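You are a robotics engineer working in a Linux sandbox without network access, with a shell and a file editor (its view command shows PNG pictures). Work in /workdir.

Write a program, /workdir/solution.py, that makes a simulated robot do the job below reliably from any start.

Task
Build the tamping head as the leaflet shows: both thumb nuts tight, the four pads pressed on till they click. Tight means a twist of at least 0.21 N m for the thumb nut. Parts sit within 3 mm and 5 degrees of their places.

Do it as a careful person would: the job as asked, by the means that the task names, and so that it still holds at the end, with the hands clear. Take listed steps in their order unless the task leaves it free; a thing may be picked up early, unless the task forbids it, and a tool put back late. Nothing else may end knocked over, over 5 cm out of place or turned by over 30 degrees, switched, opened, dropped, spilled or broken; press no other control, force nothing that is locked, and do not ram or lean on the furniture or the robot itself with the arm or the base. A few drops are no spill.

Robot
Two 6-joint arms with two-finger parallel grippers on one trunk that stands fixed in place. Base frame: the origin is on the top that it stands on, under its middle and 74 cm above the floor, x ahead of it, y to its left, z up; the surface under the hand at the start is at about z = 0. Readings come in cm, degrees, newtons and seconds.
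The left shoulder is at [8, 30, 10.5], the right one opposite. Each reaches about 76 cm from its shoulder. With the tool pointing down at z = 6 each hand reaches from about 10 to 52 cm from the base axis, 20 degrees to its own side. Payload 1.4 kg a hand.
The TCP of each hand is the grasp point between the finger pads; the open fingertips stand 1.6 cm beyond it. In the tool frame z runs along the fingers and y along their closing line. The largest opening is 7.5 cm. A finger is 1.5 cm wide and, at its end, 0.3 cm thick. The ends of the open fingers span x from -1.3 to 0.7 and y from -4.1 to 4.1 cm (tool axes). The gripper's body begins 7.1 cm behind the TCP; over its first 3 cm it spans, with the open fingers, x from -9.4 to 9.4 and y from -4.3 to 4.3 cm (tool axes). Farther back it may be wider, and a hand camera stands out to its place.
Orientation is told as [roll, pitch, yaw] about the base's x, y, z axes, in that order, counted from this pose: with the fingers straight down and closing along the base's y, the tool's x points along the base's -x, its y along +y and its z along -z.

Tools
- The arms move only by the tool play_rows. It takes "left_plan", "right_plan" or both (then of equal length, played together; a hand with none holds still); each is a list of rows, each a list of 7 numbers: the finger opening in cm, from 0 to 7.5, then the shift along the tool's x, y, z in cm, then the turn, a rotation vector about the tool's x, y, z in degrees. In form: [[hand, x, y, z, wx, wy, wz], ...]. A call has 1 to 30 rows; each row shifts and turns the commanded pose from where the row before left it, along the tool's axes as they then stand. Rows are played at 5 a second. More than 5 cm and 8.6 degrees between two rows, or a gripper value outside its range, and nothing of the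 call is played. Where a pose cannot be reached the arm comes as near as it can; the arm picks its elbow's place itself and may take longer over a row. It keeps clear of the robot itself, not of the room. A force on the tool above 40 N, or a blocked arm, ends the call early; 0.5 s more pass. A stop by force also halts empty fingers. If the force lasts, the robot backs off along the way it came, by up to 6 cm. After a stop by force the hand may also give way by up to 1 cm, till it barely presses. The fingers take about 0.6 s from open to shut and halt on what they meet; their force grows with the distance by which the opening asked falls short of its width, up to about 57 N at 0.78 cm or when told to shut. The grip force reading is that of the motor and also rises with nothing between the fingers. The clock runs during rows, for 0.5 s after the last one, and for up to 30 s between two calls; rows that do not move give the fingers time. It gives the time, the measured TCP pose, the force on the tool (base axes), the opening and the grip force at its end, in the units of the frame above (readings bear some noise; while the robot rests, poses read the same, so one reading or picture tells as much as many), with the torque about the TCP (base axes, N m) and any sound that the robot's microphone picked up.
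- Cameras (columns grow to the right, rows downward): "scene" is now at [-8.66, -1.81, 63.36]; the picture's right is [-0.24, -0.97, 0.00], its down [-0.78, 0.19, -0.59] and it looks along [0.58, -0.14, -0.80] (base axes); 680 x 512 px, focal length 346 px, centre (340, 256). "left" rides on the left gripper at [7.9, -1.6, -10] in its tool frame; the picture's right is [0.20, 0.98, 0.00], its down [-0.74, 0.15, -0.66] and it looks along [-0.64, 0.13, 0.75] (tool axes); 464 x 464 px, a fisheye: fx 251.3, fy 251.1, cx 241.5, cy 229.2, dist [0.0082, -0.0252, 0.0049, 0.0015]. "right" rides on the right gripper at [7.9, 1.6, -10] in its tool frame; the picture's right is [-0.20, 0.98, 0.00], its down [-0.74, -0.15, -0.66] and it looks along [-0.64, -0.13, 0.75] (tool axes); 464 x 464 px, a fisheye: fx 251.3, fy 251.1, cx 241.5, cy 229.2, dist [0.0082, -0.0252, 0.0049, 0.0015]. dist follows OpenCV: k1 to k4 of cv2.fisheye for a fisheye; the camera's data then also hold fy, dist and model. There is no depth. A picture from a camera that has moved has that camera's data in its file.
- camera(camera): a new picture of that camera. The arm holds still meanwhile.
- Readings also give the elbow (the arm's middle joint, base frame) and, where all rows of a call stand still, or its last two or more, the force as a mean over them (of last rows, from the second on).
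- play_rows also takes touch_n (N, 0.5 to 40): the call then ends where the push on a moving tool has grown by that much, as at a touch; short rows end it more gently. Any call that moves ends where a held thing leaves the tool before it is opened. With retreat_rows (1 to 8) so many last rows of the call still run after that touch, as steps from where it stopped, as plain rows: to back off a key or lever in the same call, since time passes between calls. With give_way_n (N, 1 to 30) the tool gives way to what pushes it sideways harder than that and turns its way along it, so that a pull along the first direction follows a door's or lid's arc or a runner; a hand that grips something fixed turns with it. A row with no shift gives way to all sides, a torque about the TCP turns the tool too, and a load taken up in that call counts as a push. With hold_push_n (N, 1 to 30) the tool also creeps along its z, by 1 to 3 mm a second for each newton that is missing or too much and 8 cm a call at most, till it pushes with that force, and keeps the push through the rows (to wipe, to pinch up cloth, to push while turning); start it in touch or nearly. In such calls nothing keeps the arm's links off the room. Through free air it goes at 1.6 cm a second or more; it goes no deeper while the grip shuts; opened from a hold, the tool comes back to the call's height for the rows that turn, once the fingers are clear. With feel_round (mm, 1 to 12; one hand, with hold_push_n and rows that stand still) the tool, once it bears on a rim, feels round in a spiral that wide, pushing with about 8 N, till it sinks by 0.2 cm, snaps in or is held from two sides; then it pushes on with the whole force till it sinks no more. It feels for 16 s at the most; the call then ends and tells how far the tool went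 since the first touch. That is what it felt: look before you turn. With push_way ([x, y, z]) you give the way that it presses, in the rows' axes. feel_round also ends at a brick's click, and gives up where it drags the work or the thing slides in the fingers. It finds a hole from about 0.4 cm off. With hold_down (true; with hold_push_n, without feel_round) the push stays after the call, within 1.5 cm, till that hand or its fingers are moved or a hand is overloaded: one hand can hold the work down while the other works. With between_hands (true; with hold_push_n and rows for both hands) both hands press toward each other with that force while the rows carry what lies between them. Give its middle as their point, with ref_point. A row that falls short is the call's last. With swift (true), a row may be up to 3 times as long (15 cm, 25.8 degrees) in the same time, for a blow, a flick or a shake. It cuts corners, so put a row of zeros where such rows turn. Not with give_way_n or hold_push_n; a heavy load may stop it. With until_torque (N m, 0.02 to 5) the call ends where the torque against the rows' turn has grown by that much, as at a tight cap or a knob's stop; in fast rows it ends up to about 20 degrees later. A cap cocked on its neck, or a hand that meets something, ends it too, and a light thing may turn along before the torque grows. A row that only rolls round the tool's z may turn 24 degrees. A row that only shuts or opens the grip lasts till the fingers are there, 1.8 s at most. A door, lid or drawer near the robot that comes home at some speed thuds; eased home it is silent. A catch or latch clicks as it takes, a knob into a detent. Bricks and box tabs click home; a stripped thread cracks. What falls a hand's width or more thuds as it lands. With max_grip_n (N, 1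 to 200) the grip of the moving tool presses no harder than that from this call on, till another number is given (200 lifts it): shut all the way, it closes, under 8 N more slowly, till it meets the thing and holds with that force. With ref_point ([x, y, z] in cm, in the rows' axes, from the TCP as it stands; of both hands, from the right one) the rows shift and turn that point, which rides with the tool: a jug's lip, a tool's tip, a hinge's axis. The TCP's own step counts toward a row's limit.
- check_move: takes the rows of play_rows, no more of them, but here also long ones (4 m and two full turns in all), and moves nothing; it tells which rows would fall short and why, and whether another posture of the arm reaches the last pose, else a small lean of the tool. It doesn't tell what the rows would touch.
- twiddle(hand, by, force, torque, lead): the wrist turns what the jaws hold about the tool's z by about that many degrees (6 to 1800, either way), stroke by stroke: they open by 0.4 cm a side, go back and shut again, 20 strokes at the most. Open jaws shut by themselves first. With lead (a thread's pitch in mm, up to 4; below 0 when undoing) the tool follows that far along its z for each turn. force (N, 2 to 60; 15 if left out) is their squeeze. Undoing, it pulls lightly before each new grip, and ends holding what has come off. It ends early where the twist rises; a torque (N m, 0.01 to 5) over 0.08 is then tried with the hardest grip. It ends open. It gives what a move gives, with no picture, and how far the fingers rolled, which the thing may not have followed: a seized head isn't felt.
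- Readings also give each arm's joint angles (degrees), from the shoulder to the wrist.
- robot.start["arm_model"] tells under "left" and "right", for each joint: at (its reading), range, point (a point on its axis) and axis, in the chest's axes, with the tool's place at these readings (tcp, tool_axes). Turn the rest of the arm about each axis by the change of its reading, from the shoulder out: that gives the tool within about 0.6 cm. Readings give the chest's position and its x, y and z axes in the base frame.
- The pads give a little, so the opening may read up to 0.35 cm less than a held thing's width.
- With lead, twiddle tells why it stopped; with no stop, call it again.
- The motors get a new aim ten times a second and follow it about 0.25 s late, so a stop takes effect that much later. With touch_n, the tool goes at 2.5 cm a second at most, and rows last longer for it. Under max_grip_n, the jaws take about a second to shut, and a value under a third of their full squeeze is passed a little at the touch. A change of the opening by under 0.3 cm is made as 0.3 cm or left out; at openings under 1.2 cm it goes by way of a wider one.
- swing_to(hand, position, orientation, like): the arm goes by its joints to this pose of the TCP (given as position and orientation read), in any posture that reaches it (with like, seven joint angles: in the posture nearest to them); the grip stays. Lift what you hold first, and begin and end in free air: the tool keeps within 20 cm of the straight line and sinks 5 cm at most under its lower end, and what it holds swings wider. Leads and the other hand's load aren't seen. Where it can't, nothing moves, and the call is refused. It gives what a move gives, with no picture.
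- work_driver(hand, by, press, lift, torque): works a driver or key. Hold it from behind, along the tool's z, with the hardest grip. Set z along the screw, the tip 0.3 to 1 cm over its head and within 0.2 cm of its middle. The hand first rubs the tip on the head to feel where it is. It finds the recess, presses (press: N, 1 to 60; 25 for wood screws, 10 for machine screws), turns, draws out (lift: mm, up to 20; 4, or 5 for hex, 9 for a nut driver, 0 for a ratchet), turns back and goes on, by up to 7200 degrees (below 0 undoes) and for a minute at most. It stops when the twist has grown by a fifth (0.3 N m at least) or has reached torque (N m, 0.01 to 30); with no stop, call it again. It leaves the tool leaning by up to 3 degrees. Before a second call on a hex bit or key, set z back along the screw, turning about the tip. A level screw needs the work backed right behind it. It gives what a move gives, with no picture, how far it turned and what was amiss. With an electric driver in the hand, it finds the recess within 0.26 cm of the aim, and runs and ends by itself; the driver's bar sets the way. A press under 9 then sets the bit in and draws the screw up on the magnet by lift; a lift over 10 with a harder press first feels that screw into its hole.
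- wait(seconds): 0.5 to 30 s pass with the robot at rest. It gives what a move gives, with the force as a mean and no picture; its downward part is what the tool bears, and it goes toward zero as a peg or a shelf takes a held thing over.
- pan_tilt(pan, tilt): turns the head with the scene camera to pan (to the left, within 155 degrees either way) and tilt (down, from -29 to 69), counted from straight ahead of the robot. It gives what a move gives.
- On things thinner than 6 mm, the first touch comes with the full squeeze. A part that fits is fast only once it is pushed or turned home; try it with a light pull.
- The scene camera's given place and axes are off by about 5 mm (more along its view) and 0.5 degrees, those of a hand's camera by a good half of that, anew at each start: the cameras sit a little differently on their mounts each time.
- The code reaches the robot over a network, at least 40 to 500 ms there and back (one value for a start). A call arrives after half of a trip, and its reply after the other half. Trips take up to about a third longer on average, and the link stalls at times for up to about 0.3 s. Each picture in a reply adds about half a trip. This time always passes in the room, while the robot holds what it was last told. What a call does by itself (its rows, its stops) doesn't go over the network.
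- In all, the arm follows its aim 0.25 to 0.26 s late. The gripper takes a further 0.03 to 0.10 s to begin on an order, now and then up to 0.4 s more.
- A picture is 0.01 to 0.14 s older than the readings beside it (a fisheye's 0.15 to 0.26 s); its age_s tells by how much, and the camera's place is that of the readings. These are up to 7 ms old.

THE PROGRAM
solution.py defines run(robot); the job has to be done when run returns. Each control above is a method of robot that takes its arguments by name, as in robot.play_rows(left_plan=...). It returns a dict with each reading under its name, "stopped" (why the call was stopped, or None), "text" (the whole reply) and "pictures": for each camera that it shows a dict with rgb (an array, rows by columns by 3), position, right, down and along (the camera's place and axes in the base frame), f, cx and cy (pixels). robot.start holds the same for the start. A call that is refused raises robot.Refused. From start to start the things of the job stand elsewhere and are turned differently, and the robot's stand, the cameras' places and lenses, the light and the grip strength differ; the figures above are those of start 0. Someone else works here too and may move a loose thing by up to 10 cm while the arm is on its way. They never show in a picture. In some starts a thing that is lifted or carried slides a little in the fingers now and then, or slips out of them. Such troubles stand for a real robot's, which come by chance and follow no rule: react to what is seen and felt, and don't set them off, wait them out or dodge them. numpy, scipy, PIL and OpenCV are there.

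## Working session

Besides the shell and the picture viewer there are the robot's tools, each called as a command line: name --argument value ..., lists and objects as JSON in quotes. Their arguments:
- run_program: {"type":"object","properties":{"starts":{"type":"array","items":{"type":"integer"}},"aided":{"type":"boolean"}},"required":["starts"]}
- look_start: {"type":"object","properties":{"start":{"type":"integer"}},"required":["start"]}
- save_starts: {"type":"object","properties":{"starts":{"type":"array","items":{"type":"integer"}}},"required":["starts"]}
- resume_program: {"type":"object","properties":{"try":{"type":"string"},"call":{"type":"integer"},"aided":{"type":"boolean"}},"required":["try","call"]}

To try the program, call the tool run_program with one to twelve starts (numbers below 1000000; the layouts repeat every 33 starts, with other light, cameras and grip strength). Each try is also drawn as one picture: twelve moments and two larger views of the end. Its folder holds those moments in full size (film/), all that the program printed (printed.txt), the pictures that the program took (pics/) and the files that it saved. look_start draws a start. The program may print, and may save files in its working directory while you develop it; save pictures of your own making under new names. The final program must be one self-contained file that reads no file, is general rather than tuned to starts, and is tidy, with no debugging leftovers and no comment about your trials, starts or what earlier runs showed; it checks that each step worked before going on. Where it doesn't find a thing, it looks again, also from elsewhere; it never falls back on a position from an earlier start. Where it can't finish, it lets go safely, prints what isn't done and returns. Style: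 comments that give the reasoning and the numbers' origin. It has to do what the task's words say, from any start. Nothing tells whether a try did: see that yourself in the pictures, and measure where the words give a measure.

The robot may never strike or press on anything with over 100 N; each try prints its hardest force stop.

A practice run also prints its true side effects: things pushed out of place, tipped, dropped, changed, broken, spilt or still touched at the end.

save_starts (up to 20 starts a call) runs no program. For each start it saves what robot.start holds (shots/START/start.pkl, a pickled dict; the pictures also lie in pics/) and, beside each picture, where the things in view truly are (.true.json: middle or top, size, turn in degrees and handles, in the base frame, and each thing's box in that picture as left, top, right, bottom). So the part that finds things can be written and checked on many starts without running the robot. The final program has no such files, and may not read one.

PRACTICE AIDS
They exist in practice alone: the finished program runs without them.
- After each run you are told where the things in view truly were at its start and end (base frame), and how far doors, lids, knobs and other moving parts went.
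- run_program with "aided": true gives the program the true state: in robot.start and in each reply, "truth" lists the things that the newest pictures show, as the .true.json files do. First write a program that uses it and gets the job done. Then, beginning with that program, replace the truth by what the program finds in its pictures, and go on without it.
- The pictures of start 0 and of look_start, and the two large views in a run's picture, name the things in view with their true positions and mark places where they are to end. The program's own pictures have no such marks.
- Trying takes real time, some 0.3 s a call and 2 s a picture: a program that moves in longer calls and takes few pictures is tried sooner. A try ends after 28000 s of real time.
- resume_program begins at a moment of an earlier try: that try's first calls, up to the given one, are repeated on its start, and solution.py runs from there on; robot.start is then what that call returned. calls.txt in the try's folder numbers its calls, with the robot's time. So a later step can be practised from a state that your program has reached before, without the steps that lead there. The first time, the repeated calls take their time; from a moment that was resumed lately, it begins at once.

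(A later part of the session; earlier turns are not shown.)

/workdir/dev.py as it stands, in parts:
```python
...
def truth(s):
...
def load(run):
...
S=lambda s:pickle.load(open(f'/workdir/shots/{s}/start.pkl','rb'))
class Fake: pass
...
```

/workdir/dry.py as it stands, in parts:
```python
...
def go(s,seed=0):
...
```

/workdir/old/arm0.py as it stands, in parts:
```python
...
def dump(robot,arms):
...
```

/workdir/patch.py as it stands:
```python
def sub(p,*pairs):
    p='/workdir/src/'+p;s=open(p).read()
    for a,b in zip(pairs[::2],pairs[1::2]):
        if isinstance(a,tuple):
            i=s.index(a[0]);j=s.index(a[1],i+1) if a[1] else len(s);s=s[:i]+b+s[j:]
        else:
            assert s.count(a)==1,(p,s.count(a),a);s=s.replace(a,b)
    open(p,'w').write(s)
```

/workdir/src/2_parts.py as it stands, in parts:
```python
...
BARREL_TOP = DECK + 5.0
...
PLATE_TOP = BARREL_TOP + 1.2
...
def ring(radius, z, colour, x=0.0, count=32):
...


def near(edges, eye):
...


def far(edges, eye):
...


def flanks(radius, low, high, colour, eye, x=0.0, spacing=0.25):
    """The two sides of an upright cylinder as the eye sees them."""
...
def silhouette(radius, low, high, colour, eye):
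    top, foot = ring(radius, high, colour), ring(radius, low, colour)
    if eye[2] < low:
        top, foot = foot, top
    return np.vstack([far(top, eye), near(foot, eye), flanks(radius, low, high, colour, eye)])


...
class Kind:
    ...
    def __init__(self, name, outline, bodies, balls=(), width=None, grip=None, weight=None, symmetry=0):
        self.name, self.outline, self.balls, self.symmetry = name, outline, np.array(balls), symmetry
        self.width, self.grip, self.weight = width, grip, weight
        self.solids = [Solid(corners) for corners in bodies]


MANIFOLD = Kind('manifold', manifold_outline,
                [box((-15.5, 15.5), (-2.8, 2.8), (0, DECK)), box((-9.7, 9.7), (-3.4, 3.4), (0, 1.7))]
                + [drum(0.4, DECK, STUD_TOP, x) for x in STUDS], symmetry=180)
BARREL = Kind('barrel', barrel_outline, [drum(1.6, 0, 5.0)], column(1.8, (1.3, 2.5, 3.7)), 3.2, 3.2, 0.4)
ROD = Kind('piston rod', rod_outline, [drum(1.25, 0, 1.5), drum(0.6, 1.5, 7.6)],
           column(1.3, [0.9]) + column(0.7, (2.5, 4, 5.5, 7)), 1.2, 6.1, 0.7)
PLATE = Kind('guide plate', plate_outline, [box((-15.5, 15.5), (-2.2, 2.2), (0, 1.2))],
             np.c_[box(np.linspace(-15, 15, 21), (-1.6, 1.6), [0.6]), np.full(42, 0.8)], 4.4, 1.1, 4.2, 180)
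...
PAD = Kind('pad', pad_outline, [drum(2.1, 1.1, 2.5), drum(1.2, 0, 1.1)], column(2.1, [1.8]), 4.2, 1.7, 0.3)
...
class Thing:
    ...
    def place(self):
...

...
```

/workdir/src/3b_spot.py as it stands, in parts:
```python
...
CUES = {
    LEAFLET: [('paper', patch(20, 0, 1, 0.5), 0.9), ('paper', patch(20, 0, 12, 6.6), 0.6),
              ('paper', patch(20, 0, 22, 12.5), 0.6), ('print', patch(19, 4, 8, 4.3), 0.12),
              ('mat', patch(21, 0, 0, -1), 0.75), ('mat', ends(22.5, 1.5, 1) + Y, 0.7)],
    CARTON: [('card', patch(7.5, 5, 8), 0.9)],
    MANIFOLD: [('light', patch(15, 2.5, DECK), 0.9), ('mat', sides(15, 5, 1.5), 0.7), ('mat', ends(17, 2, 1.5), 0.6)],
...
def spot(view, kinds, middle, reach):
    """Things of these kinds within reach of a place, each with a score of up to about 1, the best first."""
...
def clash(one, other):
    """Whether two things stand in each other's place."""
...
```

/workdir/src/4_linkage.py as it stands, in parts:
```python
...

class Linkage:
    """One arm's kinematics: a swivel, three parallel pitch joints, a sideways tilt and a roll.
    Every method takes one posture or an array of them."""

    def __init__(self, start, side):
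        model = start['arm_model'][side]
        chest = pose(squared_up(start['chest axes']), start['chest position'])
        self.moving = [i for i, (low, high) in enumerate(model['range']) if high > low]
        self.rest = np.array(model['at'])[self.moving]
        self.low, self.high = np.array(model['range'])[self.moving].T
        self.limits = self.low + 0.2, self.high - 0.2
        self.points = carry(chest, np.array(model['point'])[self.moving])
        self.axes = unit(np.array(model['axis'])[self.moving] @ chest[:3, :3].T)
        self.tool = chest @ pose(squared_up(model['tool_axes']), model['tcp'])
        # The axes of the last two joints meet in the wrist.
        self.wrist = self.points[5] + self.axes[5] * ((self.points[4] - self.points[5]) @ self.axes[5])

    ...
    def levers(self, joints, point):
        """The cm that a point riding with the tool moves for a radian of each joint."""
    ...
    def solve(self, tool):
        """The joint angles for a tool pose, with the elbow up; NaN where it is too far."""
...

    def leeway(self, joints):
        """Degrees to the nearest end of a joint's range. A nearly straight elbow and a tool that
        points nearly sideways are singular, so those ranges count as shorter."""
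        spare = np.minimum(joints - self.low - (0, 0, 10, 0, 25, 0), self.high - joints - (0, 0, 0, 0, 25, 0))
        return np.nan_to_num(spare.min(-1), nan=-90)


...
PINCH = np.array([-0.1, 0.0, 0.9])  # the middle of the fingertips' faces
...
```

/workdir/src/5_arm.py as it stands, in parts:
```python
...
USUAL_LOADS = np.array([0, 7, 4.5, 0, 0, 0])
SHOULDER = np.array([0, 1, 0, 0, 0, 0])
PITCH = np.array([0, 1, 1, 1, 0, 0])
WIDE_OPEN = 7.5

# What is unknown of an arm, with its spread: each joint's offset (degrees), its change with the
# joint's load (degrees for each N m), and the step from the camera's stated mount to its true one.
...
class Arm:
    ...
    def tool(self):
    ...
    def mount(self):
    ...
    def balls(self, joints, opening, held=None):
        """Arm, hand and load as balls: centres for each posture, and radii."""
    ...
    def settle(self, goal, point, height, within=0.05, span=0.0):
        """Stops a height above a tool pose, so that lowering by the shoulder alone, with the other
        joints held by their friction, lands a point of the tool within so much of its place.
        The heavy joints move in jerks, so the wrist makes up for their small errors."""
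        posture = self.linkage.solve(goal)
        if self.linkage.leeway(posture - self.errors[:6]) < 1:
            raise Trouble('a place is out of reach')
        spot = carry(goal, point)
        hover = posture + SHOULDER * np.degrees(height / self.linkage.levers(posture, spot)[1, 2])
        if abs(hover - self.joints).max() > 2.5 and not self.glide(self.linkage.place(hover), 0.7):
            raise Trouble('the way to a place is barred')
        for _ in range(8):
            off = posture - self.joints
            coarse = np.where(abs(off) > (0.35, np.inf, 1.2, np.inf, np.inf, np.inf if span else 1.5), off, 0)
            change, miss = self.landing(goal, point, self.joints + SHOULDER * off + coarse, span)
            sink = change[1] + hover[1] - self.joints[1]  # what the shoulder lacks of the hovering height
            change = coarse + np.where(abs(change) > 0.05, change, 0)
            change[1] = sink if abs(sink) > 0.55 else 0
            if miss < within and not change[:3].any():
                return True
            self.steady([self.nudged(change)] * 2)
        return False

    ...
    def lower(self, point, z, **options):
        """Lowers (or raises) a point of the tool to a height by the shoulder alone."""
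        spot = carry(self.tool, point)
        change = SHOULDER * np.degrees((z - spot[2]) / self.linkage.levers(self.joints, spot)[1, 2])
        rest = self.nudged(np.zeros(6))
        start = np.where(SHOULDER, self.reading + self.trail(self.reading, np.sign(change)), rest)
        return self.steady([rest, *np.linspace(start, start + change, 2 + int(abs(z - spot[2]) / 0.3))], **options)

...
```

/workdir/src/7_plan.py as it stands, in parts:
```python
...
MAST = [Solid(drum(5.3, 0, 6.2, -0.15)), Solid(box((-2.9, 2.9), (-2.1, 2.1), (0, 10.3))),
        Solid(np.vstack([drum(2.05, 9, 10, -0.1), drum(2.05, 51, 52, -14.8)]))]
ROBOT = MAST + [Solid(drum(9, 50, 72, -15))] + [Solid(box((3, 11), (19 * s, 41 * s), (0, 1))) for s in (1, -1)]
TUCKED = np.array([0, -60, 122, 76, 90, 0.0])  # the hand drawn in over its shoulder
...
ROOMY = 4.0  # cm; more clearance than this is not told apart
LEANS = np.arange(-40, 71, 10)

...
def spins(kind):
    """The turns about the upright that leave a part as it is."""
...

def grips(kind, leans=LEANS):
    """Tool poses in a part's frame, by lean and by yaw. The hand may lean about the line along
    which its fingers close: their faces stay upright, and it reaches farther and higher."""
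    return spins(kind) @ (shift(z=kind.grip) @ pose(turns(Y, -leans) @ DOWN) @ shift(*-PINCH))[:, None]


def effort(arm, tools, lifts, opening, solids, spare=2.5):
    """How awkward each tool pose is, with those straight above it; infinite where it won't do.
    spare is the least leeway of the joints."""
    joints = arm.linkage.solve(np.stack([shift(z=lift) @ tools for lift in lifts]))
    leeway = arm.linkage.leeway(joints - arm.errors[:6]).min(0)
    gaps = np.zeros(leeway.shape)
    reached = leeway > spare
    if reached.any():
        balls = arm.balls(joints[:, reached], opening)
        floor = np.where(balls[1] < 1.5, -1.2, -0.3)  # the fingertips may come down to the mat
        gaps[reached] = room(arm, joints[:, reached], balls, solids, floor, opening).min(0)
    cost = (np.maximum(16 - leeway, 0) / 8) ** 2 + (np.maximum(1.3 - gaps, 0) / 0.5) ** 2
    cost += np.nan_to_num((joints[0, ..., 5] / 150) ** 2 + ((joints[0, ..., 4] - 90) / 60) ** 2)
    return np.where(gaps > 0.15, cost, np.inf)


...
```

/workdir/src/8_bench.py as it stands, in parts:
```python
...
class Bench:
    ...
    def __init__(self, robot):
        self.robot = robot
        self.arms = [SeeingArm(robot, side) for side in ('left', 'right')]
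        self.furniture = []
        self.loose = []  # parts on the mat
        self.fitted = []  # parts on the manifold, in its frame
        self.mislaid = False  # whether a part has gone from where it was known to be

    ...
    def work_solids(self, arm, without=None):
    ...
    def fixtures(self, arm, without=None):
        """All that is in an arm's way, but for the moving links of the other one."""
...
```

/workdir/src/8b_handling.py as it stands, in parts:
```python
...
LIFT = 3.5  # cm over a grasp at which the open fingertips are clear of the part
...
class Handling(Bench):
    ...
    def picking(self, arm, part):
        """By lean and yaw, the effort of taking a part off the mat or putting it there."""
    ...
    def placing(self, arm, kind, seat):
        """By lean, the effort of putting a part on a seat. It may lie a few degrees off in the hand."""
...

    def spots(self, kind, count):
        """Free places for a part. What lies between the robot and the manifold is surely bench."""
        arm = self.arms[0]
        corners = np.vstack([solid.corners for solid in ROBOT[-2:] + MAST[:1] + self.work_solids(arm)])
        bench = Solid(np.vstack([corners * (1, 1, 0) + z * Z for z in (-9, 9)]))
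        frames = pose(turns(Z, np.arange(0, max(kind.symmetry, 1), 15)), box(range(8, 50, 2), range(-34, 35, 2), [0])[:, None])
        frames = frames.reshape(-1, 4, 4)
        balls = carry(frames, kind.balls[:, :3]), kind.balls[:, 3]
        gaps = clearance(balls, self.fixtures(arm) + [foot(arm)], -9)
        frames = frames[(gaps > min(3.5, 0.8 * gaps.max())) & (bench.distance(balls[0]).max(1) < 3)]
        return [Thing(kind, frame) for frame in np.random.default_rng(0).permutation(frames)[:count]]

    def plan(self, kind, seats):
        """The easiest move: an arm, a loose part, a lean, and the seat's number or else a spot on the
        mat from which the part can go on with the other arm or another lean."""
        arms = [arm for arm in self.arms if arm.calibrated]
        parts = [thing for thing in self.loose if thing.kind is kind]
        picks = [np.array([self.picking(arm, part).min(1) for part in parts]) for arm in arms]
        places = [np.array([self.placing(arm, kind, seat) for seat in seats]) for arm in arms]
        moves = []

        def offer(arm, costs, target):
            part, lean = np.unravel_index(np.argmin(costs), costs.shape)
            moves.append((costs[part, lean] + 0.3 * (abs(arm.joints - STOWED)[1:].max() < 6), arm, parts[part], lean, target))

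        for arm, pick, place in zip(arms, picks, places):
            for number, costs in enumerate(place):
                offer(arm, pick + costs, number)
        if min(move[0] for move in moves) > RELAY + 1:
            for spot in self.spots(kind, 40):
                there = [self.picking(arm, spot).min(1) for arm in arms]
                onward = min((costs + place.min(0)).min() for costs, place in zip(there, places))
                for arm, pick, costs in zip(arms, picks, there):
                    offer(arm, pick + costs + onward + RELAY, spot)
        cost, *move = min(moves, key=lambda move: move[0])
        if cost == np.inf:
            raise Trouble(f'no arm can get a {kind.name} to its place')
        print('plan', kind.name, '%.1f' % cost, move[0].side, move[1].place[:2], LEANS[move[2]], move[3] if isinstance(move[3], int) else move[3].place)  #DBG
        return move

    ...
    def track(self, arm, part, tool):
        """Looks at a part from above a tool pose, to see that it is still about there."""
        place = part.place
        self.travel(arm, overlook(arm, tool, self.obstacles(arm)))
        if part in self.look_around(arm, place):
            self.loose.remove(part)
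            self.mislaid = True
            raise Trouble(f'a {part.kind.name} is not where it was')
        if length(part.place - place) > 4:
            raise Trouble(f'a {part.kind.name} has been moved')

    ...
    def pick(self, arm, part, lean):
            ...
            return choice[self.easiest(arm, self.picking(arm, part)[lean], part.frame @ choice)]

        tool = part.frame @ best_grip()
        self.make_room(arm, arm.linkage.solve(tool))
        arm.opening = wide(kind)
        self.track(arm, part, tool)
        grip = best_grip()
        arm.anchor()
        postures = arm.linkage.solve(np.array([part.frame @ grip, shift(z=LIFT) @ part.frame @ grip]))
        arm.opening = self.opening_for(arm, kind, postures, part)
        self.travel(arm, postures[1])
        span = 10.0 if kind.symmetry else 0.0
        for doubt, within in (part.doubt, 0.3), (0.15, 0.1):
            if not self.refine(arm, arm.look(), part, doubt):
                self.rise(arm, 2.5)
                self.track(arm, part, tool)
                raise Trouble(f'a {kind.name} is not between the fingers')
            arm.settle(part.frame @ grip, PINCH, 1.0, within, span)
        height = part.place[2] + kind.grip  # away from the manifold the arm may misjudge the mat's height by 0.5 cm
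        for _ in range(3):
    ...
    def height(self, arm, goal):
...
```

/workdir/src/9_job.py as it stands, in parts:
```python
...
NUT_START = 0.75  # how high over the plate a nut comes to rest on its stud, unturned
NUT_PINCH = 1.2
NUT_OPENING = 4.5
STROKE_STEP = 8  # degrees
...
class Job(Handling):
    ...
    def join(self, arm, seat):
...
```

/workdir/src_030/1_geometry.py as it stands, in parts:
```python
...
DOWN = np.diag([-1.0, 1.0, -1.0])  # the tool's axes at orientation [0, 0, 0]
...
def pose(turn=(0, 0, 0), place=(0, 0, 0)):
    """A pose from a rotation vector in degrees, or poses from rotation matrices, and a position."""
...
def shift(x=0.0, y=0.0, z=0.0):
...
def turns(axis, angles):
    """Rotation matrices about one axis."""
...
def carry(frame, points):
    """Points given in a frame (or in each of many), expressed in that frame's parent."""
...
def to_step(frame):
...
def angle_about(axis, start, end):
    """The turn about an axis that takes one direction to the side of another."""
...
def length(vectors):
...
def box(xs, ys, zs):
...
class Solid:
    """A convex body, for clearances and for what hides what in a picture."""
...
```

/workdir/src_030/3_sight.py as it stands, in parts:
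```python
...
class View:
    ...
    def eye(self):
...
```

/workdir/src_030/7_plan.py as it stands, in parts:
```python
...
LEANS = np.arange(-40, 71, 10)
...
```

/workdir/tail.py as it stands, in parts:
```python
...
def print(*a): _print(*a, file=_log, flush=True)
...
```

```bash
cd /workdir && cat > t.py <<'E'
from dev import *
F=pickle.load(open('furn.pkl','rb'));out={}
for s in range(33):
    T=truth(s);M=[t for t in T if t.kind is MANIFOLD][0]
    fu=[]
    for k,v in F[s].items():
        for sc,f in v:
            if sc>(0.5 if k=='carton' else .9) and not any(clash(Thing({x.name:x for x in CUES}[k],f),t) for t in T): fu.append((k,f))
    L=[f for k,f in fu if k=='leaflet']
    print(s,len(T),to_step(M.frame)[[0,1,5]].round(),[k[:4] for k,f in fu],[to_step(f)[[0,1,5]].round() for f in L])
    out[s]=([(t.kind.name,t.frame) for t in T],fu)
pickle.dump(out,open('furn2.pkl','wb'))
E
python t.py 2>&1 | cut -c1-300 | head -50; timeout 500 python dry.py 0 2>&1 | tail -20
```

```text
0 16 [ 33. -13. -88.] ['leaf', 'pist'] [array([ 52., -15., -88.])]
1 16 [ 42. -21.  69.] ['pist'] []
2 16 [  33.  -13. -129.] ['leaf', 'pist'] [array([ 49., -22., -92.])]
3 16 [  33.    7. -128.] ['leaf', 'cart'] [array([  50.,   -6., -136.])]
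4 16 [  38.   15. -138.] [] []
5 15 [ 33.  -6. -87.] ['leaf', 'cart', 'pist'] [array([ 56.,   0., -92.])]
6 16 [ 37.  -1. -93.] ['leaf', 'cart', 'pist'] [array([ 50.,  10., -92.])]
7 16 [ 38. -15. -90.] ['leaf', 'cart', 'pist'] [array([ 50., -17., -88.])]
8 15 [  38.   15. -134.] ['leaf', 'pist'] [array([  50.,   -9., -128.])]
9 16 [  40.   17. -133.] ['leaf', 'cart'] [array([  56.,   -2., -136.])]
10 16 [ 31.  -0. -89.] ['leaf', 'cart', 'pist'] [array([ 56.,  -6., -92.])]
11 16 [ 34.  11. -90.] ['leaf', 'pist'] [array([ 56.,   0., -88.])]
12 15 [ 32.   5. -97.] ['leaf', 'pist'] [array([ 56.,  12., -92.])]
13 16 [  38.   13. -133.] ['leaf', 'cart', 'pist'] [array([  50.,   -2., -132.])]
14 16 [  35.    7. -134.] ['leaf', 'pist'] [array([  56.,    0., -136.])]
15 16 [31.  3. 55.] ['cart'] []
16 16 [ 28.   6. -92.] ['pist'] []
17 16 [ 38. -16. 127.] ['cart', 'pist'] []
18 16 [  43.    8. -104.] ['leaf', 'pist'] [array([ 55.,  10., -88.])]
19 16 [ 39.  -9. 123.] ['leaf', 'cart', 'pist'] [array([ 55., -17., -92.])]
20 16 [ 34.   0. -92.] ['leaf', 'cart', 'pist'] [array([ 56.,   2., -88.])]
21 16 [ 33.   8. -91.] [] []
22 15 [ 35. -13. 139.] ['leaf', 'cart', 'pist'] [array([ 60.,  -2., -48.])]
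23 16 [  31.    7. -136.] ['leaf', 'pist'] [array([  44.,  -13., -136.])]
24 16 [  35.    8. -137.] ['leaf', 'cart'] [array([  56.,   -4., -136.])]
25 16 [  30.    4. -137.] ['leaf', 'cart', 'pist'] [array([  38.,  -12., -132.])]
26 16 [  40.  -17. -106.] ['leaf', 'cart', 'pist'] [array([ 50.,  -6., -88.])]
27 16 [ 33. -23. -93.] ['leaf', 'pist'] [array([ 51., -18., -92.])]
28 15 [ 32. -23. -92.] ['pist'] []
29 16 [ 30.   6. -91.] [] []
30 16 [ 33.  -5. -84.] ['cart', 'pist'] []
31 16 [ 34.   6. -90.] ['pist'] []
32 16 [39.  0. 58.] ['cart'] []
0 ok plans 16 max 8 strokes ['216', '48'] rows 2580 18s []
```

```bash
cd /workdir && export OMP_NUM_THREADS=1 OPENBLAS_NUM_THREADS=1; cat > t.py <<'E'
from dev import *
F=pickle.load(open('furn2.pkl','rb'))
for s in (5,8,12,22,28):
    T,fu=F[s];from collections import Counter;print(s,Counter(k for k,f in T))
E
python t.py; (timeout 560 python dry.py 1 2 3 4 6 7 9 10 11 13 14 15 16 17 > v/d1.txt 2>&1 &  timeout 560 python dry.py 18 19 20 21 23 24 25 26 27 29 30 31 32 > v/d2.txt 2>&1; wait); cat v/d1.txt v/d2.txt | cut -c1-260
```

```text
5 Counter({'barrel': 4, 'pad': 4, 'piston rod': 3, 'thumb nut': 2, 'manifold': 1, 'guide plate': 1})
8 Counter({'piston rod': 4, 'pad': 4, 'barrel': 3, 'thumb nut': 2, 'manifold': 1, 'guide plate': 1})
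12 Counter({'barrel': 4, 'pad': 4, 'piston rod': 3, 'thumb nut': 2, 'manifold': 1, 'guide plate': 1})
22 Counter({'barrel': 4, 'piston rod': 4, 'pad': 4, 'manifold': 1, 'guide plate': 1, 'thumb nut': 1})
28 Counter({'barrel': 4, 'piston rod': 4, 'pad': 3, 'thumb nut': 2, 'manifold': 1, 'guide plate': 1})
1 FAIL no arm can turn a thumb nut plans 12 max 5 strokes ['216'] rows 1830 18s ["HIT -0.21 ['persist', 'fit', 'set_down', 'glide', 'foll", "HIT -0.21 ['fit_all', 'persist', 'fit', 'set_down', 'le", "HIT -0.21 ['set_down', 'let_go', 'rise', 'glide', 'foll"]
2 FAIL no arm can turn a thumb nut plans 12 max 7 strokes ['216'] rows 1889 17s ['Trying again, as no arm can turn a thumb nut.']
3 ok plans 16 max 8 strokes ['216', '64'] rows 2583 25s ["HIT -0.30 ['pick', 'pick', 'rise', 'glide', 'follow', '"]
4 ok plans 15 max 5 strokes ['216', '24'] rows 2187 16s []
6 ok plans 15 max 6 strokes ['216', '216'] rows 2365 21s ["HIT -0.99 ['pick', 'pick', 'rise', 'glide', 'follow', '"]
7 FAIL no arm can turn a thumb nut plans 12 max 6 strokes ['216'] rows 1999 24s ['Trying again, as no arm can turn a thumb nut.']
9 FAIL no arm can turn a thumb nut plans 12 max 7 strokes ['216'] rows 1784 20s ['Trying again, as no arm can turn a thumb nut.']
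10 ok plans 15 max 6 strokes ['216', '216'] rows 2153 20s []
11 ok plans 15 max 5 strokes ['216', '24'] rows 2264 21s []
13 ok plans 16 max 12 strokes ['216', '24'] rows 2567 27s []
14 FAIL no arm can get a guide plate to its place plans 10 max 8 strokes [] rows 1548 25s ['Trying again, as no arm can get a guide plate to its pl']
15 FAIL no arm can get a barrel to its place plans 5 max 11 strokes [] rows 1086 46s ['Trying again, as no arm can get a barrel to its place.']
16 ok plans 16 max 11 strokes ['216', '216'] rows 2655 33s []
17 ok plans 16 max 7 strokes ['216', '32'] rows 2601 28s []
18 ok plans 18 max 10 strokes ['40', '24'] rows 2902 26s []
19 ok plans 15 max 5 strokes ['64', '24'] rows 2639 20s []
20 ok plans 15 max 6 strokes ['216', '216'] rows 2287 16s []
21 ok plans 16 max 9 strokes ['216', '216'] rows 2422 22s []
23 ok plans 15 max 5 strokes ['216', '24'] rows 2487 20s []
24 ok plans 17 max 12 strokes ['216', '24'] rows 2751 28s []
25 ok plans 15 max 10 strokes ['216', '24'] rows 2752 34s ["HIT -1.30 ['pick', 'pick', 'rise', 'glide', 'follow', '"]
26 FAIL no arm can turn a thumb nut plans 11 max 6 strokes ['216'] rows 1749 18s ['Trying again, as no arm can turn a thumb nut.']
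27 ok plans 15 max 4 strokes ['216', '216'] rows 2185 19s []
29 ok plans 15 max 7 strokes ['216', '216'] rows 2582 25s []
30 ok plans 15 max 6 strokes ['216', '216'] rows 2338 18s []
31 ok plans 15 max 5 strokes ['104', '216'] rows 2487 22s []
32 FAIL no arm can turn a thumb nut plans 12 max 10 strokes ['216'] rows 1887 17s ['Trying again, as no arm can turn a thumb nut.']
```

```bash
cd /workdir && cat > t.py <<'E'
import dry
from dry import *
for s in (2,7):
    job=go(s)
    for nut in job.fitted[-2:]:
      for arm in job.arms:
        leans = np.arange(-10, 41, 10)
        pinches = shift(z=NUT_PINCH) @ pose(turns(Y, -leans) @ DOWN) @ shift(0.25, 0, -PINCH[2])
        tools = pose(turns(Z, -np.arange(0, 360, STROKE_STEP))) @ pinches[:, None]
        frame = arm.manifold @ shift(nut.place[0], 0, PLATE_TOP)
        print(arm.side,frame[:3,3],length((frame[:3,3]-arm.linkage.points[0])[:2]).round(1))
        costs = effort(arm, frame @ tools, (0, NUT_START + 1.6), NUT_OPENING, job.fixtures(arm, nut))
        j=arm.linkage.solve(np.stack([shift(z=l)@frame@tools for l in (0,2.35)]));lw=arm.linkage.leeway(j-arm.errors[:6]).min(0)
        if (lw>2.5).any():
          for l,c,w in zip(leans,costs,lw): sys.stdout.write('%3d %s\n'%(l,''.join('#' if np.isfinite(x) else ('c' if y>2.5 else '.') for x,y in zip(c,w))))
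E
sed -i 's/^from dev import \*$/from dev import */' dry.py; python t.py 2>&1 | cut -c1-200
```

```text
2 FAIL no arm can turn a thumb nut plans 12 max 7 strokes ['216'] rows 1889 18s ['Trying again, as no arm can turn a thumb nut.']
left [ 24.72 -23.32   8.6 ] 56.5
-10 .............................................
  0 .............................................
 10 .............................................
 20 .............................................
 30 .............................................
 40 .................................ccccccccccc.
right [ 24.72 -23.32   8.6 ] 19.9
-10 ..........##################################.
  0 ...........################################..
 10 ............cccccccccccccccccccccccccccccc...
 20 ..............ccccccccccccccccccccccccc......
 30 ................cccccccccccccccccccccc.......
 40 .................cccccccccccccccccccc........
left [42.08 -1.88  8.6 ] 48.1
-10 .............................................
  0 .............................................
 10 .............................................
 20 .............................ccccccccccc.....
 30 ...........................ccccccccccccccc...
 40 ..........................ccccccccccccccccc..
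right [42.08 -1.88  8.6 ] 45.8
-10 .........#.............................#.....
  0 .............................................
 10 .............................................
 20 .................cccccccccccccccc............
 30 ................cccccccccccccccccc...........
 40 ...............ccccccccccccccccccc...........
7 FAIL no arm can turn a thumb nut plans 12 max 6 strokes ['216'] rows 1999 25s ['Trying again, as no arm can turn a thumb nut.']
left [ 38.4 -28.6   8.6] 67.0
right [ 38.4 -28.6   8.6] 32.4
-10 #####.............########................###
  0 ####...............##########################
 10 cccc...............cccccccccccccccccccccccccc
 20 cc...................cccccccccccccccccccccccc
 30 c.....................ccccccccccccccccccccccc
 40 .......................cccccccccccccccccccccc
left [38.4 -1.   8.6] 44.8
-10 .........#...............#...................
  0 .............................................
 10 .............................................
 20 ccc............................cccccccccccccc
 30 cccc..........................ccccccccccccccc
 40 cccc..........................ccccccccccccccc
right [38.4 -1.   8.6] 43.5
-10 ..............##..........................###
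  0 .............................................
 10 ........................ccccccccccc..........
 20 ....................cccccccccccccccccc.......
 30 ...................cccccccccccccccccccc......
 40 ...................cccccccccccccccccccc......
```

```bash
cd /workdir && python - <<'E'
from patch import sub
sub('9_job.py',"""        pinches = shift(z=NUT_PINCH) @ pose(turns(Y, -leans) @ DOWN) @ shift(0.25, 0, -PINCH[2])
""","""        heights = NUT_PINCH + np.maximum(leans, 0) / 80  # a leaning finger's front corner dips towards the plate
        pinches = pose(turns(Y, -leans) @ DOWN, np.outer(heights, Z)) @ shift(0.25, 0, -PINCH[2])
""")
E
export OMP_NUM_THREADS=1 OPENBLAS_NUM_THREADS=1; (timeout 560 python dry.py 1 2 4 7 9 11 13 17 > v/d1.txt 2>&1 &  timeout 560 python dry.py 18 19 23 24 25 26 31 32 > v/d2.txt 2>&1; wait); cat v/d1.txt v/d2.txt | cut -c1-200; grep -h -B3 HIT v/dry6.txt v/dry25.txt v/dry3.txt | cut -c1-150; grep plan v/dry14.txt v/dry15.txt
```

```text
1 ok plans 16 max 5 strokes ['216', '136'] rows 2385 24s ["HIT -0.21 ['persist', 'fit', 'set_down', 'glide', 'foll", "HIT -0.21 ['fit_all', 'persist', 'fit', 'set_down', 'le", "HIT -0.21 ['set_down', 
2 ok plans 16 max 7 strokes ['216', '136'] rows 2486 23s []
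4 ok plans 15 max 5 strokes ['216', '152'] rows 2197 17s []
7 ok plans 16 max 6 strokes ['216', '152'] rows 2517 27s []
9 ok plans 16 max 7 strokes ['216', '144'] rows 2293 26s []
11 ok plans 15 max 5 strokes ['216', '152'] rows 2258 19s []
13 ok plans 16 max 12 strokes ['216', '152'] rows 2542 27s []
17 ok plans 16 max 7 strokes ['216', '168'] rows 2599 27s []
18 ok plans 18 max 10 strokes ['184', '152'] rows 2898 28s []
19 ok plans 15 max 5 strokes ['192', '152'] rows 2637 20s []
23 ok plans 15 max 5 strokes ['216', '160'] rows 2478 21s []
24 ok plans 17 max 12 strokes ['216', '160'] rows 2756 29s []
25 ok plans 15 max 10 strokes ['216', '160'] rows 2746 35s ["HIT -1.30 ['pick', 'pick', 'rise', 'glide', 'follow', '"]
26 ok plans 15 max 6 strokes ['216', '136'] rows 2296 21s []
31 ok plans 15 max 5 strokes ['208', '216'] rows 2489 19s []
32 ok plans 16 max 10 strokes ['216', '152'] rows 2479 20s []
  sink [ 0.01 -0.01 -0.24 -0.09 -0.05 -0.  ]
plan guide plate 0.8 right [13.2 -7.9] 20 0
  picked [ 0.01 -0.    0.01 -0.01  0.02  0.  ] 4.28 136
HIT -0.99 ['pick', 'pick', 'rise', 'glide', 'follow', '<lambda>']
--
  press 6 [ 0.24  0.32 -1.34  3.07 -2.31 -0.  ] 0
plan pad 1.2 right [10.9 18.5] 30 0
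  picked [-0.  0.  0. -0.  0.  0.] 4.08 232
HIT -1.30 ['pick', 'pick', 'rise', 'glide', 'follow', '<lambda>']
--
  press 6 [ 0.97 -0.68 -1.8  -3.27 -4.45 -0.05] 0
plan pad 7.7 right [ 12.8 -22.4] -20 [ 22. -20.   0.]
  picked [ 0.04 -0.03  0.08  0.19  0.47  0.07] 4.08 230
HIT -0.30 ['pick', 'pick', 'rise', 'glide', 'follow', '<lambda>']
v/dry14.txt:plan barrel 0.3 right [44.4 -1. ] 20 3
v/dry14.txt:plan barrel 0.3 left [43.4 47.2] 10 1
v/dry14.txt:plan barrel 0.4 left [51.4 34.4] 20 0
v/dry14.txt:plan barrel 1.7 left [61.2 43.6] 30 0
v/dry14.txt:plan piston rod 2.6 left [53.4 48.3] 20 2
v/dry14.txt:plan piston rod 3.3 left [55.  10.2] 30 1
v/dry14.txt:plan piston rod 7.2 left [68.1 24.4] 50 [24.  8.  0.]
v/dry14.txt:plan piston rod 2.2 left [24.  8.] 20 1
v/dry14.txt:plan piston rod 7.7 left [76.6 28.3] 60 [16. -2.  0.]
v/dry14.txt:plan piston rod 2.2 left [16. -2.] 20 0
v/dry15.txt:plan barrel 0.3 left [38.8 40.1] 10 2
v/dry15.txt:plan barrel 5.0 left [70.4 45.6] 50 [20.  4.  0.]
v/dry15.txt:plan barrel 0.1 left [20.  4.] 10 1
v/dry15.txt:plan barrel 10.6 left [74.8 14.7] 60 [ 14. -12.   0.]
v/dry15.txt:plan barrel 0.2 left [ 14. -12.] 10 0
```

```bash
cd /workdir && cat > t.py <<'E'
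import dry
from dry import *
W=sys.stdout.write
for s,kind in ((14,PLATE),(15,BARREL)):
    job=go(s)
    W(str([(t.kind.name[:5],to_step(t.frame)[[0,1,5]].round().tolist()) for t in job.loose+job.furniture+[Thing(MANIFOLD,job.arms[0].manifold)]])+'\n')
    for part in [t for t in job.loose if t.kind is kind]:
      for arm in job.arms:
        W('%s %s r %.1f\n'%(arm.side,part.place,length((part.place-arm.linkage.points[0])[:2])))
        tools=part.frame@grips(kind)
        costs=job.picking(arm,part)
        j=arm.linkage.solve(np.stack([shift(z=l)@tools for l in (0,LIFT)]));lw=arm.linkage.leeway(j-arm.errors[:6]).min(0)
        if (lw>0).any():
          for l,c,w in zip(LEANS,costs,lw):
            if (w>0).any(): W('%3d %s\n'%(l,''.join('#' if np.isfinite(x) else ('c' if y>3 else '.') for x,y in zip(c,w))))
        if kind is PLATE: W(str(job.placing(arm,PLATE,shift(0,0,BARREL_TOP)))+'\n')
E
python t.py 2>&1 | cut -c1-700
```

```text
14 FAIL no arm can get a guide plate to its place plans 10 max 8 strokes [] rows 1548 25s ['Trying again, as no arm can get a guide plate to its pl']
[('guide', [28.0, 30.0, 64.0]), ('pad', [36.0, -10.0, -18.0]), ('pad', [17.0, -10.0, -75.0]), ('pad', [6.0, -14.0, -166.0]), ('pad', [28.0, -12.0, -172.0]), ('thumb', [15.0, 16.0, -10.0]), ('thumb', [34.0, -4.0, 133.0]), ('leafl', [56.0, 0.0, -136.0]), ('pisto', [63.0, 25.0, 44.0]), ('manif', [35.0, 7.0, -134.0])]
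left [27.7 30.3  0. ] r 21.7
-40 ##
-30 ##
-20 ##
-10 ##
  0 ##
 10 #.
 20 #.
 30 #.
 40 #.
 50 #.
 60 c.
[inf inf inf inf inf inf inf inf inf inf inf inf]
right [27.7 30.3  0. ] r 64.1
 50 #.
 60 c.
 70 c.
[ inf  inf  inf  inf  inf  inf 0.31 1.01 3.35  inf  inf  inf]
15 FAIL no arm can get a barrel to its place plans 5 max 11 strokes [] rows 1086 43s ['Trying again, as no arm can get a barrel to its place.']
[('pisto', [58.0, 19.0, 7.0]), ('pisto', [50.0, 22.0, -52.0]), ('barre', [80.0, 30.0, -101.0]), ('pisto', [47.0, 47.0, -175.0]), ('pisto', [24.0, 31.0, 140.0]), ('guide', [33.0, 21.0, -135.0]), ('pad', [47.0, -1.0, -125.0]), ('pad', [34.0, -20.0, 68.0]), ('pad', [7.0, -8.0, 58.0]), ('pad', [15.0, 21.0, -119.0]), ('thumb', [12.0, 9.0, 22.0]), ('thumb', [37.0, -9.0, -123.0]), ('carto', [31.0, -40.0, 44.0]), ('manif', [31.0, 3.0, 55.0])]
left [79.6 30.4  0. ] r 73.6
 70 .........cccc.......................
right [79.6 30.4  0. ] r 95.2
```

View /workdir/shots/25/pics/000_scene.png

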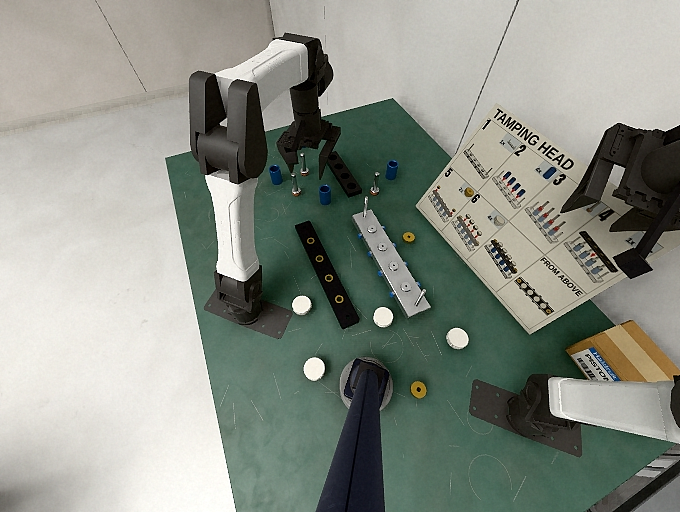

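```bash
cd /workdir && cat > t.py <<'E'
from dev import *
r=Fake();r.start=S(15);job=Job(r);arm=job.arms[0];K=arm.linkage
print(K.points[0],K.low,K.high,arm.mount[:3,3])
for kind,h,p in ((BARREL,3.2,PINCH),(BARREL,4.5,(0.2,0,1.25)),(PAD,1.7,PINCH),(PAD,2.1,(0.2,0,1.25)),(ROD,6.1,PINCH)):
  row=[]
  for lean in (45,50,55,58,61,64,67,70):
    rs=np.arange(55,80,.1)
    T=pose(np.eye(3),K.points[0]*(1,1,0)+np.outer(rs,X))@shift(z=h)@pose(turns(Y,-lean)@DOWN)@shift(*-np.array(p))
    j=K.solve(T);ok=(K.leeway(j)>3);i=np.where(ok)[0][-1];ok0=np.where(~np.isnan(j[:,2]))[0][-1]
    c,rad=arm.balls(j[i],5.8);g=(c[:,2]-rad)[rad>1.4].min()
    row.append('%d: %.1f(%.1f) %.1f'%(lean,rs[i],rs[ok0],g))
  print(kind.name,h,' | '.join(row))
print(j[i])
for s in range(33):
    for t in truth(s):
        d=min(length((t.place-a.linkage.points[0])[:2]) for a in job.arms)
        if d>65: print(s,t.kind.name,t.place[:2],'%.1f'%d)
E
python t.py
```

```text
[ 6.   30.    6.41] [-148.  -88.    2.  -88.    2. -118.] [173. 118. 175.  88. 178. 118.] [ 7.83 -1.64 -9.93]
barrel 3.2 45: 66.4(66.4) 3.9 | 50: 68.5(68.5) 2.7 | 55: 70.4(70.4) 1.4 | 58: 71.5(71.5) 0.7 | 61: 72.6(72.6) -0.1 | 64: 73.5(73.5) -0.8 | 67: 74.4(74.4) -1.6 | 70: 75.3(75.3) -2.3
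barrel 4.5 45: 65.9(65.9) 5.7 | 50: 68.1(68.1) 4.4 | 55: 70.2(70.2) 3.2 | 58: 71.3(71.3) 2.4 | 61: 72.4(72.4) 1.6 | 64: 73.4(73.4) 0.9 | 67: 74.4(74.4) 0.1 | 70: 75.3(75.3) -0.6
pad 1.7 45: 66.8(66.8) 2.4 | 50: 68.8(68.8) 1.2 | 55: 70.7(70.7) -0.1 | 58: 71.8(71.8) -0.8 | 61: 72.8(72.8) -1.6 | 64: 73.7(73.7) -2.3 | 67: 74.6(74.6) -3.1 | 70: 75.4(75.4) -3.8
pad 2.1 45: 66.6(66.6) 3.3 | 50: 68.7(68.7) 2.0 | 55: 70.7(70.7) 0.8 | 58: 71.8(71.8) 0.0 | 61: 72.8(72.8) -0.8 | 64: 73.8(73.8) -1.5 | 67: 74.7(74.7) -2.3 | 70: 75.5(75.6) -3.0
piston rod 6.1 45: 65.5(65.5) 6.8 | 50: 67.7(67.7) 5.6 | 55: 69.8(69.8) 4.3 | 58: 70.9(70.9) 3.6 | 61: 72.0(72.0) 2.8 | 64: 73.0(73.0) 2.1 | 67: 74.0(74.0) 1.3 | 70: 74.9(74.9) 0.6
[-0.   79.07 17.49 13.44 90.    0.  ]
9 piston rod [75.6 41.2] 70.5
13 piston rod [79.2 25.9] 73.3
14 piston rod [76.6 28.3] 70.6
15 barrel [74.8 14.7] 70.5
15 barrel [70.4 45.6] 66.3
15 barrel [79.6 30.4] 73.6
22 pad [ 75.3 -38.1] 69.8
24 barrel [75.2 17.2] 70.4
```

```bash
cd /workdir && python - <<'E'
from patch import sub
sub('2_parts.py',"""    top, foot = ring(radius, high, colour), ring(radius, low, colour)
    if eye[2] < low:
        top, foot = foot, top
    return np.vstack([far(top, eye), near(foot, eye), flanks(radius, low, high, colour, eye)])
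""","""    top = (far if eye[2] > high else near)(ring(radius, high, colour), eye)
    foot = (near if eye[2] > low else far)(ring(radius, low, colour), eye)
    return np.vstack([top, foot, flanks(radius, low, high, colour, eye)])
""","""        self.solids = [Solid(corners) for corners in bodies]
""","""        self.solids = [Solid(corners) for corners in bodies]
        self.top = np.vstack(bodies)[:, 2].max()
""")
sub('4_linkage.py',"""class Linkage:""","""SHOULDER = np.array([0, 1, 0, 0, 0, 0])
PITCH = np.array([0, 1, 1, 1, 0, 0])


class Linkage:""","""        # The axes of the last two joints meet in the wrist.
""","""        self.straight = self.rest[2] - angle_about(self.axes[1], *np.diff(self.points[1:4], axis=0))  # the elbow
        # The axes of the last two joints meet in the wrist.
""",("    def leeway(self, joints):","        return np.nan_to_num(spare.min(-1), nan=-90)"),'''    def swung_up(self, joints, point, height):
        """A posture turned at the shoulder alone, so that a point riding with the tool rises by height."""
        return joints + SHOULDER * np.degrees(height / self.levers(joints, point)[..., 1, 2:])

    def above(self, tool, height):
        """The joint angles for the pose straight above a tool pose; at full stretch, swung up from it."""
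        joints = self.solve(shift(z=height) @ tool)
        stretched = ~(joints[..., 2] > self.straight + 15)
        if height and stretched.any():
            joints[stretched] = self.swung_up(self.solve(tool[stretched]), tool[stretched][:, :3, 3], height)
        return joints

    def leeway(self, joints):
        """Degrees to the nearest end of a joint's range. A straight elbow and a tool that points
        sideways are singular, so those ranges count as shorter."""
        low = np.maximum(self.low + (0, 0, 0, 0, 25, 0), np.where(np.arange(6) == 2, self.straight + 4, -np.inf))
        spare = np.minimum(joints - low, self.high - joints - (0, 0, 0, 0, 25, 0))
''')
sub('5_arm.py',"""SHOULDER = np.array([0, 1, 0, 0, 0, 0])
PITCH = np.array([0, 1, 1, 1, 0, 0])
""","","""        spot = carry(goal, point)
        hover = posture + SHOULDER * np.degrees(height / self.linkage.levers(posture, spot)[1, 2])
""","""        hover = self.linkage.swung_up(posture, carry(goal, point), height)
""","""        change = SHOULDER * np.degrees((z - spot[2]) / self.linkage.levers(self.joints, spot)[1, 2])
""","""        change = self.linkage.swung_up(self.joints, spot, z - spot[2]) - self.joints
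""")
sub('7_plan.py',"LEANS = np.arange(-40, 71, 10)","LEANS = np.array([*range(-40, 51, 10), 55, 60, 64, 67])",
("def grips(kind, leans=LEANS):","def effort("),'''def grips(kind):
    """Tool poses in a part's frame, by lean and by yaw. The hand may lean about the line along
    which its fingers close: their faces stay upright, and it reaches farther and higher.
    A steep lean brings the camera down to the mat, unless the part is taken near its top."""
    leans = np.radians(LEANS)
    heights = np.maximum(np.minimum(2.4 + 8.4 * np.sin(leans) - 11.8 * np.cos(leans), kind.top - 0.25), kind.grip)
    return spins(kind) @ (pose(turns(Y, -LEANS) @ DOWN, np.outer(heights, Z)) @ shift(*-PINCH))[:, None]


''',"joints = arm.linkage.solve(np.stack([shift(z=lift) @ tools for lift in lifts]))","joints = np.stack([arm.linkage.above(tools, lift) for lift in lifts])")
sub('8b_handling.py',"""        postures = arm.linkage.solve(np.array([part.frame @ grip, shift(z=LIFT) @ part.frame @ grip]))
""","""        postures = np.array([arm.linkage.above(part.frame @ grip, lift) for lift in (0, LIFT)])
""","height = part.place[2] + kind.grip  # away","height = carry(part.frame @ grip, PINCH)[2]  # away",
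("    def spots(self, kind, count):","        balls = carry(frames"),'''    def spots(self, kind, count):
        """Free places for a part. What lies between the robot, the manifold and the parts is surely bench."""
        arm = self.arms[0]
        corners = np.vstack([solid.corners for solid in ROBOT[-2:] + MAST[:1] + self.work_solids(arm)] + self.stood)
        bench = Solid(np.vstack([corners * (1, 1, 0) + z * Z for z in (-9, 9)]))
        places = box(range(8, 50, 2), range(-40, 41, 2), [0])
        frames = pose(turns(Z, np.arange(0, max(kind.symmetry, 1), 15)), places[:, None]).reshape(-1, 4, 4)
''',"self.spots(kind, 40)","self.spots(kind, 100)")
sub('8_bench.py',"""        self.mislaid = False  # whether""","""        self.stood = []  # places where parts have been taken from the mat
        self.mislaid = False  # whether""")
sub('8b_handling.py',"""        self.loose.remove(part)
        # The fingers square""","""        self.loose.remove(part)
        self.stood.append(part.place)
        # The fingers square""")
E
cat patch.py; sed -n '/def leeway/,/nan=-90/p' src/4_linkage.py
sed -i 's/box((3, 11), (19 \* s, 41 \* s), (0, 1))/box((3, 10.6), (19.4 * s, 40.6 * s), (0, 0.6))/' src/7_plan.py
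export OMP_NUM_THREADS=1 OPENBLAS_NUM_THREADS=1; (timeout 560 python dry.py 14 13 9 1 3 > v/d1.txt 2>&1 &  timeout 560 python dry.py 15 24 25 6 > v/d2.txt 2>&1; wait); cat v/d1.txt v/d2.txt | cut -c1-200;grep plan v/dry14.txt v/dry15.txt | cut -c1-90
```

```text
def sub(p,*pairs):
    p='/workdir/src/'+p;s=open(p).read()
    for a,b in zip(pairs[::2],pairs[1::2]):
        if isinstance(a,tuple):
            i=s.index(a[0]);j=s.index(a[1],i+1) if a[1] else len(s);s=s[:i]+b+s[j:]
        else:
            assert s.count(a)==1,(p,s.count(a),a);s=s.replace(a,b)
    open(p,'w').write(s)
    def leeway(self, joints):
        """Degrees to the nearest end of a joint's range. A straight elbow and a tool that points
        sideways are singular, so those ranges count as shorter."""
        low = np.maximum(self.low + (0, 0, 0, 0, 25, 0), np.where(np.arange(6) == 2, self.straight + 4, -np.inf))
        spare = np.minimum(joints - low, self.high - joints - (0, 0, 0, 0, 25, 0))
        return np.nan_to_num(spare.min(-1), nan=-90)
14 ok plans 16 max 7 strokes ['216', '152'] rows 2622 38s ["HIT -0.08 ['persist', 'fit', 'set_down', 'glide', 'foll", "HIT -0.08 ['fit_all', 'persist', 'fit', 'set_down', 'le", "HIT -0.08 ['set_down',
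13 ok plans 16 max 12 strokes ['216', '152'] rows 2602 42s []
9 ok plans 16 max 7 strokes ['216', '144'] rows 2361 38s []
1 ok plans 15 max 5 strokes ['216', '136'] rows 2264 18s []
3 ok plans 15 max 7 strokes ['216', '200'] rows 2477 28s ["HIT -0.19 ['fit', 'pick', 'pick', 'travel', 'follow', '", "HIT -0.19 ['pick', 'pick', 'settle', 'glide', 'follow',", "HIT -0.12 ['persist', '
Traceback (most recent call last):
  File "/workdir/dry.py", line 55, in <module>
    for s in sys.argv[1:]: go(*map(int,s.split(':')))
                           ~~^^^^^^^^^^^^^^^^^^^^^^^^
  File "/workdir/dry.py", line 47, in go
    job.fit_all(PAD,PORTS,ROD_TOP-SOCKET)
    ~~~~~~~~~~~^^^^^^^^^^^^^^^^^^^^^^^^^^
  File "/workdir/src/9_job.py", line 254, in fit_all
    self.persist(self.fit, kind, seats)
    ~~~~~~~~~~~~^^^^^^^^^^^^^^^^^^^^^^^
  File "/workdir/src/9_job.py", line 226, in persist
    return step(*arguments)
  File "/workdir/src/9_job.py", line 26, in fit
    self.join(arm, seats[target])
    ~~~~~~~~~^^^^^^^^^^^^^^^^^^^^
  File "/workdir/src/9_job.py", line 37, in join
    goal = self.enter(arm, self.bring(arm, seat), misses)
                           ~~~~~~~~~~^^^^^^^^^^^
  File "/workdir/src/8b_handling.py", line 218, in bring
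    self.make_room(arm, joints)
    ~~~~~~~~~~~~~~^^^^^^^^^^^^^
  File "/workdir/src/8_bench.py", line 92, in make_room
    self.park(self.other(arm), solids=arm_solids(arm, joints))
                                      ~~~~~~~~~~^^^^^^^^^^^^^
  File "/workdir/src/7_plan.py", line 60, in arm_solids
    return [Solid(piece.reshape(-1, 3)) for piece in (corners[:-ARM_BALLS], corners[-7:], upper)] + [foot(arm)]
            ~~~~~^^^^^^^^^^^^^^^^^^^^^^
  File "/workdir/src/1_geometry.py", line 126, in __init__
    planes = np.unique(ConvexHull(self.corners).equations.round(5), axis=0)
                       ~~~~~~~~~~^^^^^^^^^^^^^^
  File "scipy/spatial/_qhull.pyx", line 2492, in scipy.spatial._qhull.ConvexHull.__init__
  File "scipy/spatial/_qhull.pyx", line 284, in scipy.spatial._qhull._Qhull.__init__
ValueError: Points cannot contain NaN
v/dry14.txt:plan barrel 0.3 right [44.4 -1. ] 20 3
v/dry14.txt:plan barrel 0.3 left [43.4 47.2] 10 1
v/dry14.txt:plan barrel 0.4 left [51.4 34.4] 20 0
v/dry14.txt:plan barrel 1.7 left [61.2 43.6] 30 0
v/dry14.txt:plan piston rod 2.3 left [55.  10.2] 20 2
v/dry14.txt:plan piston rod 2.3 left [53.4 48.3] 20 1
v/dry14.txt:plan piston rod 4.8 left [68.1 24.4] 40 1
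v/dry14.txt:plan piston rod 7.3 left [76.6 28.3] 60 [40. 36.  0.]
v/dry14.txt:plan piston rod 2.2 left [40. 36.] 20 0
v/dry14.txt:plan guide plate 4.0 right [27.7 30.3] 40 0
v/dry14.txt:plan thumb nut 4.1 right [14.7 15.8] 10 1
v/dry14.txt:plan thumb nut 7.2 left [34.  -3.5] 10 0
v/dry14.txt:plan pad 0.3 left [ 17.1 -10.4] 20 1
v/dry14.txt:plan pad 0.4 left [  6.1 -13.9] 20 2
v/dry14.txt:plan pad 0.6 right [36.2 -9.6] 20 1
v/dry14.txt:plan pad 1.0 left [ 28.2 -12.3] 20 0
v/dry15.txt:plan barrel 0.3 left [38.8 40.1] 10 2
v/dry15.txt:plan barrel 5.0 left [70.4 45.6] 50 [20.  4.  0.]
v/dry15.txt:plan barrel 0.1 left [20.  4.] 10 1
v/dry15.txt:plan barrel 10.6 left [74.8 14.7] 60 [ 14. -12.   0.]
v/dry15.txt:plan barrel 0.2 left [ 14. -12.] 10 0
```

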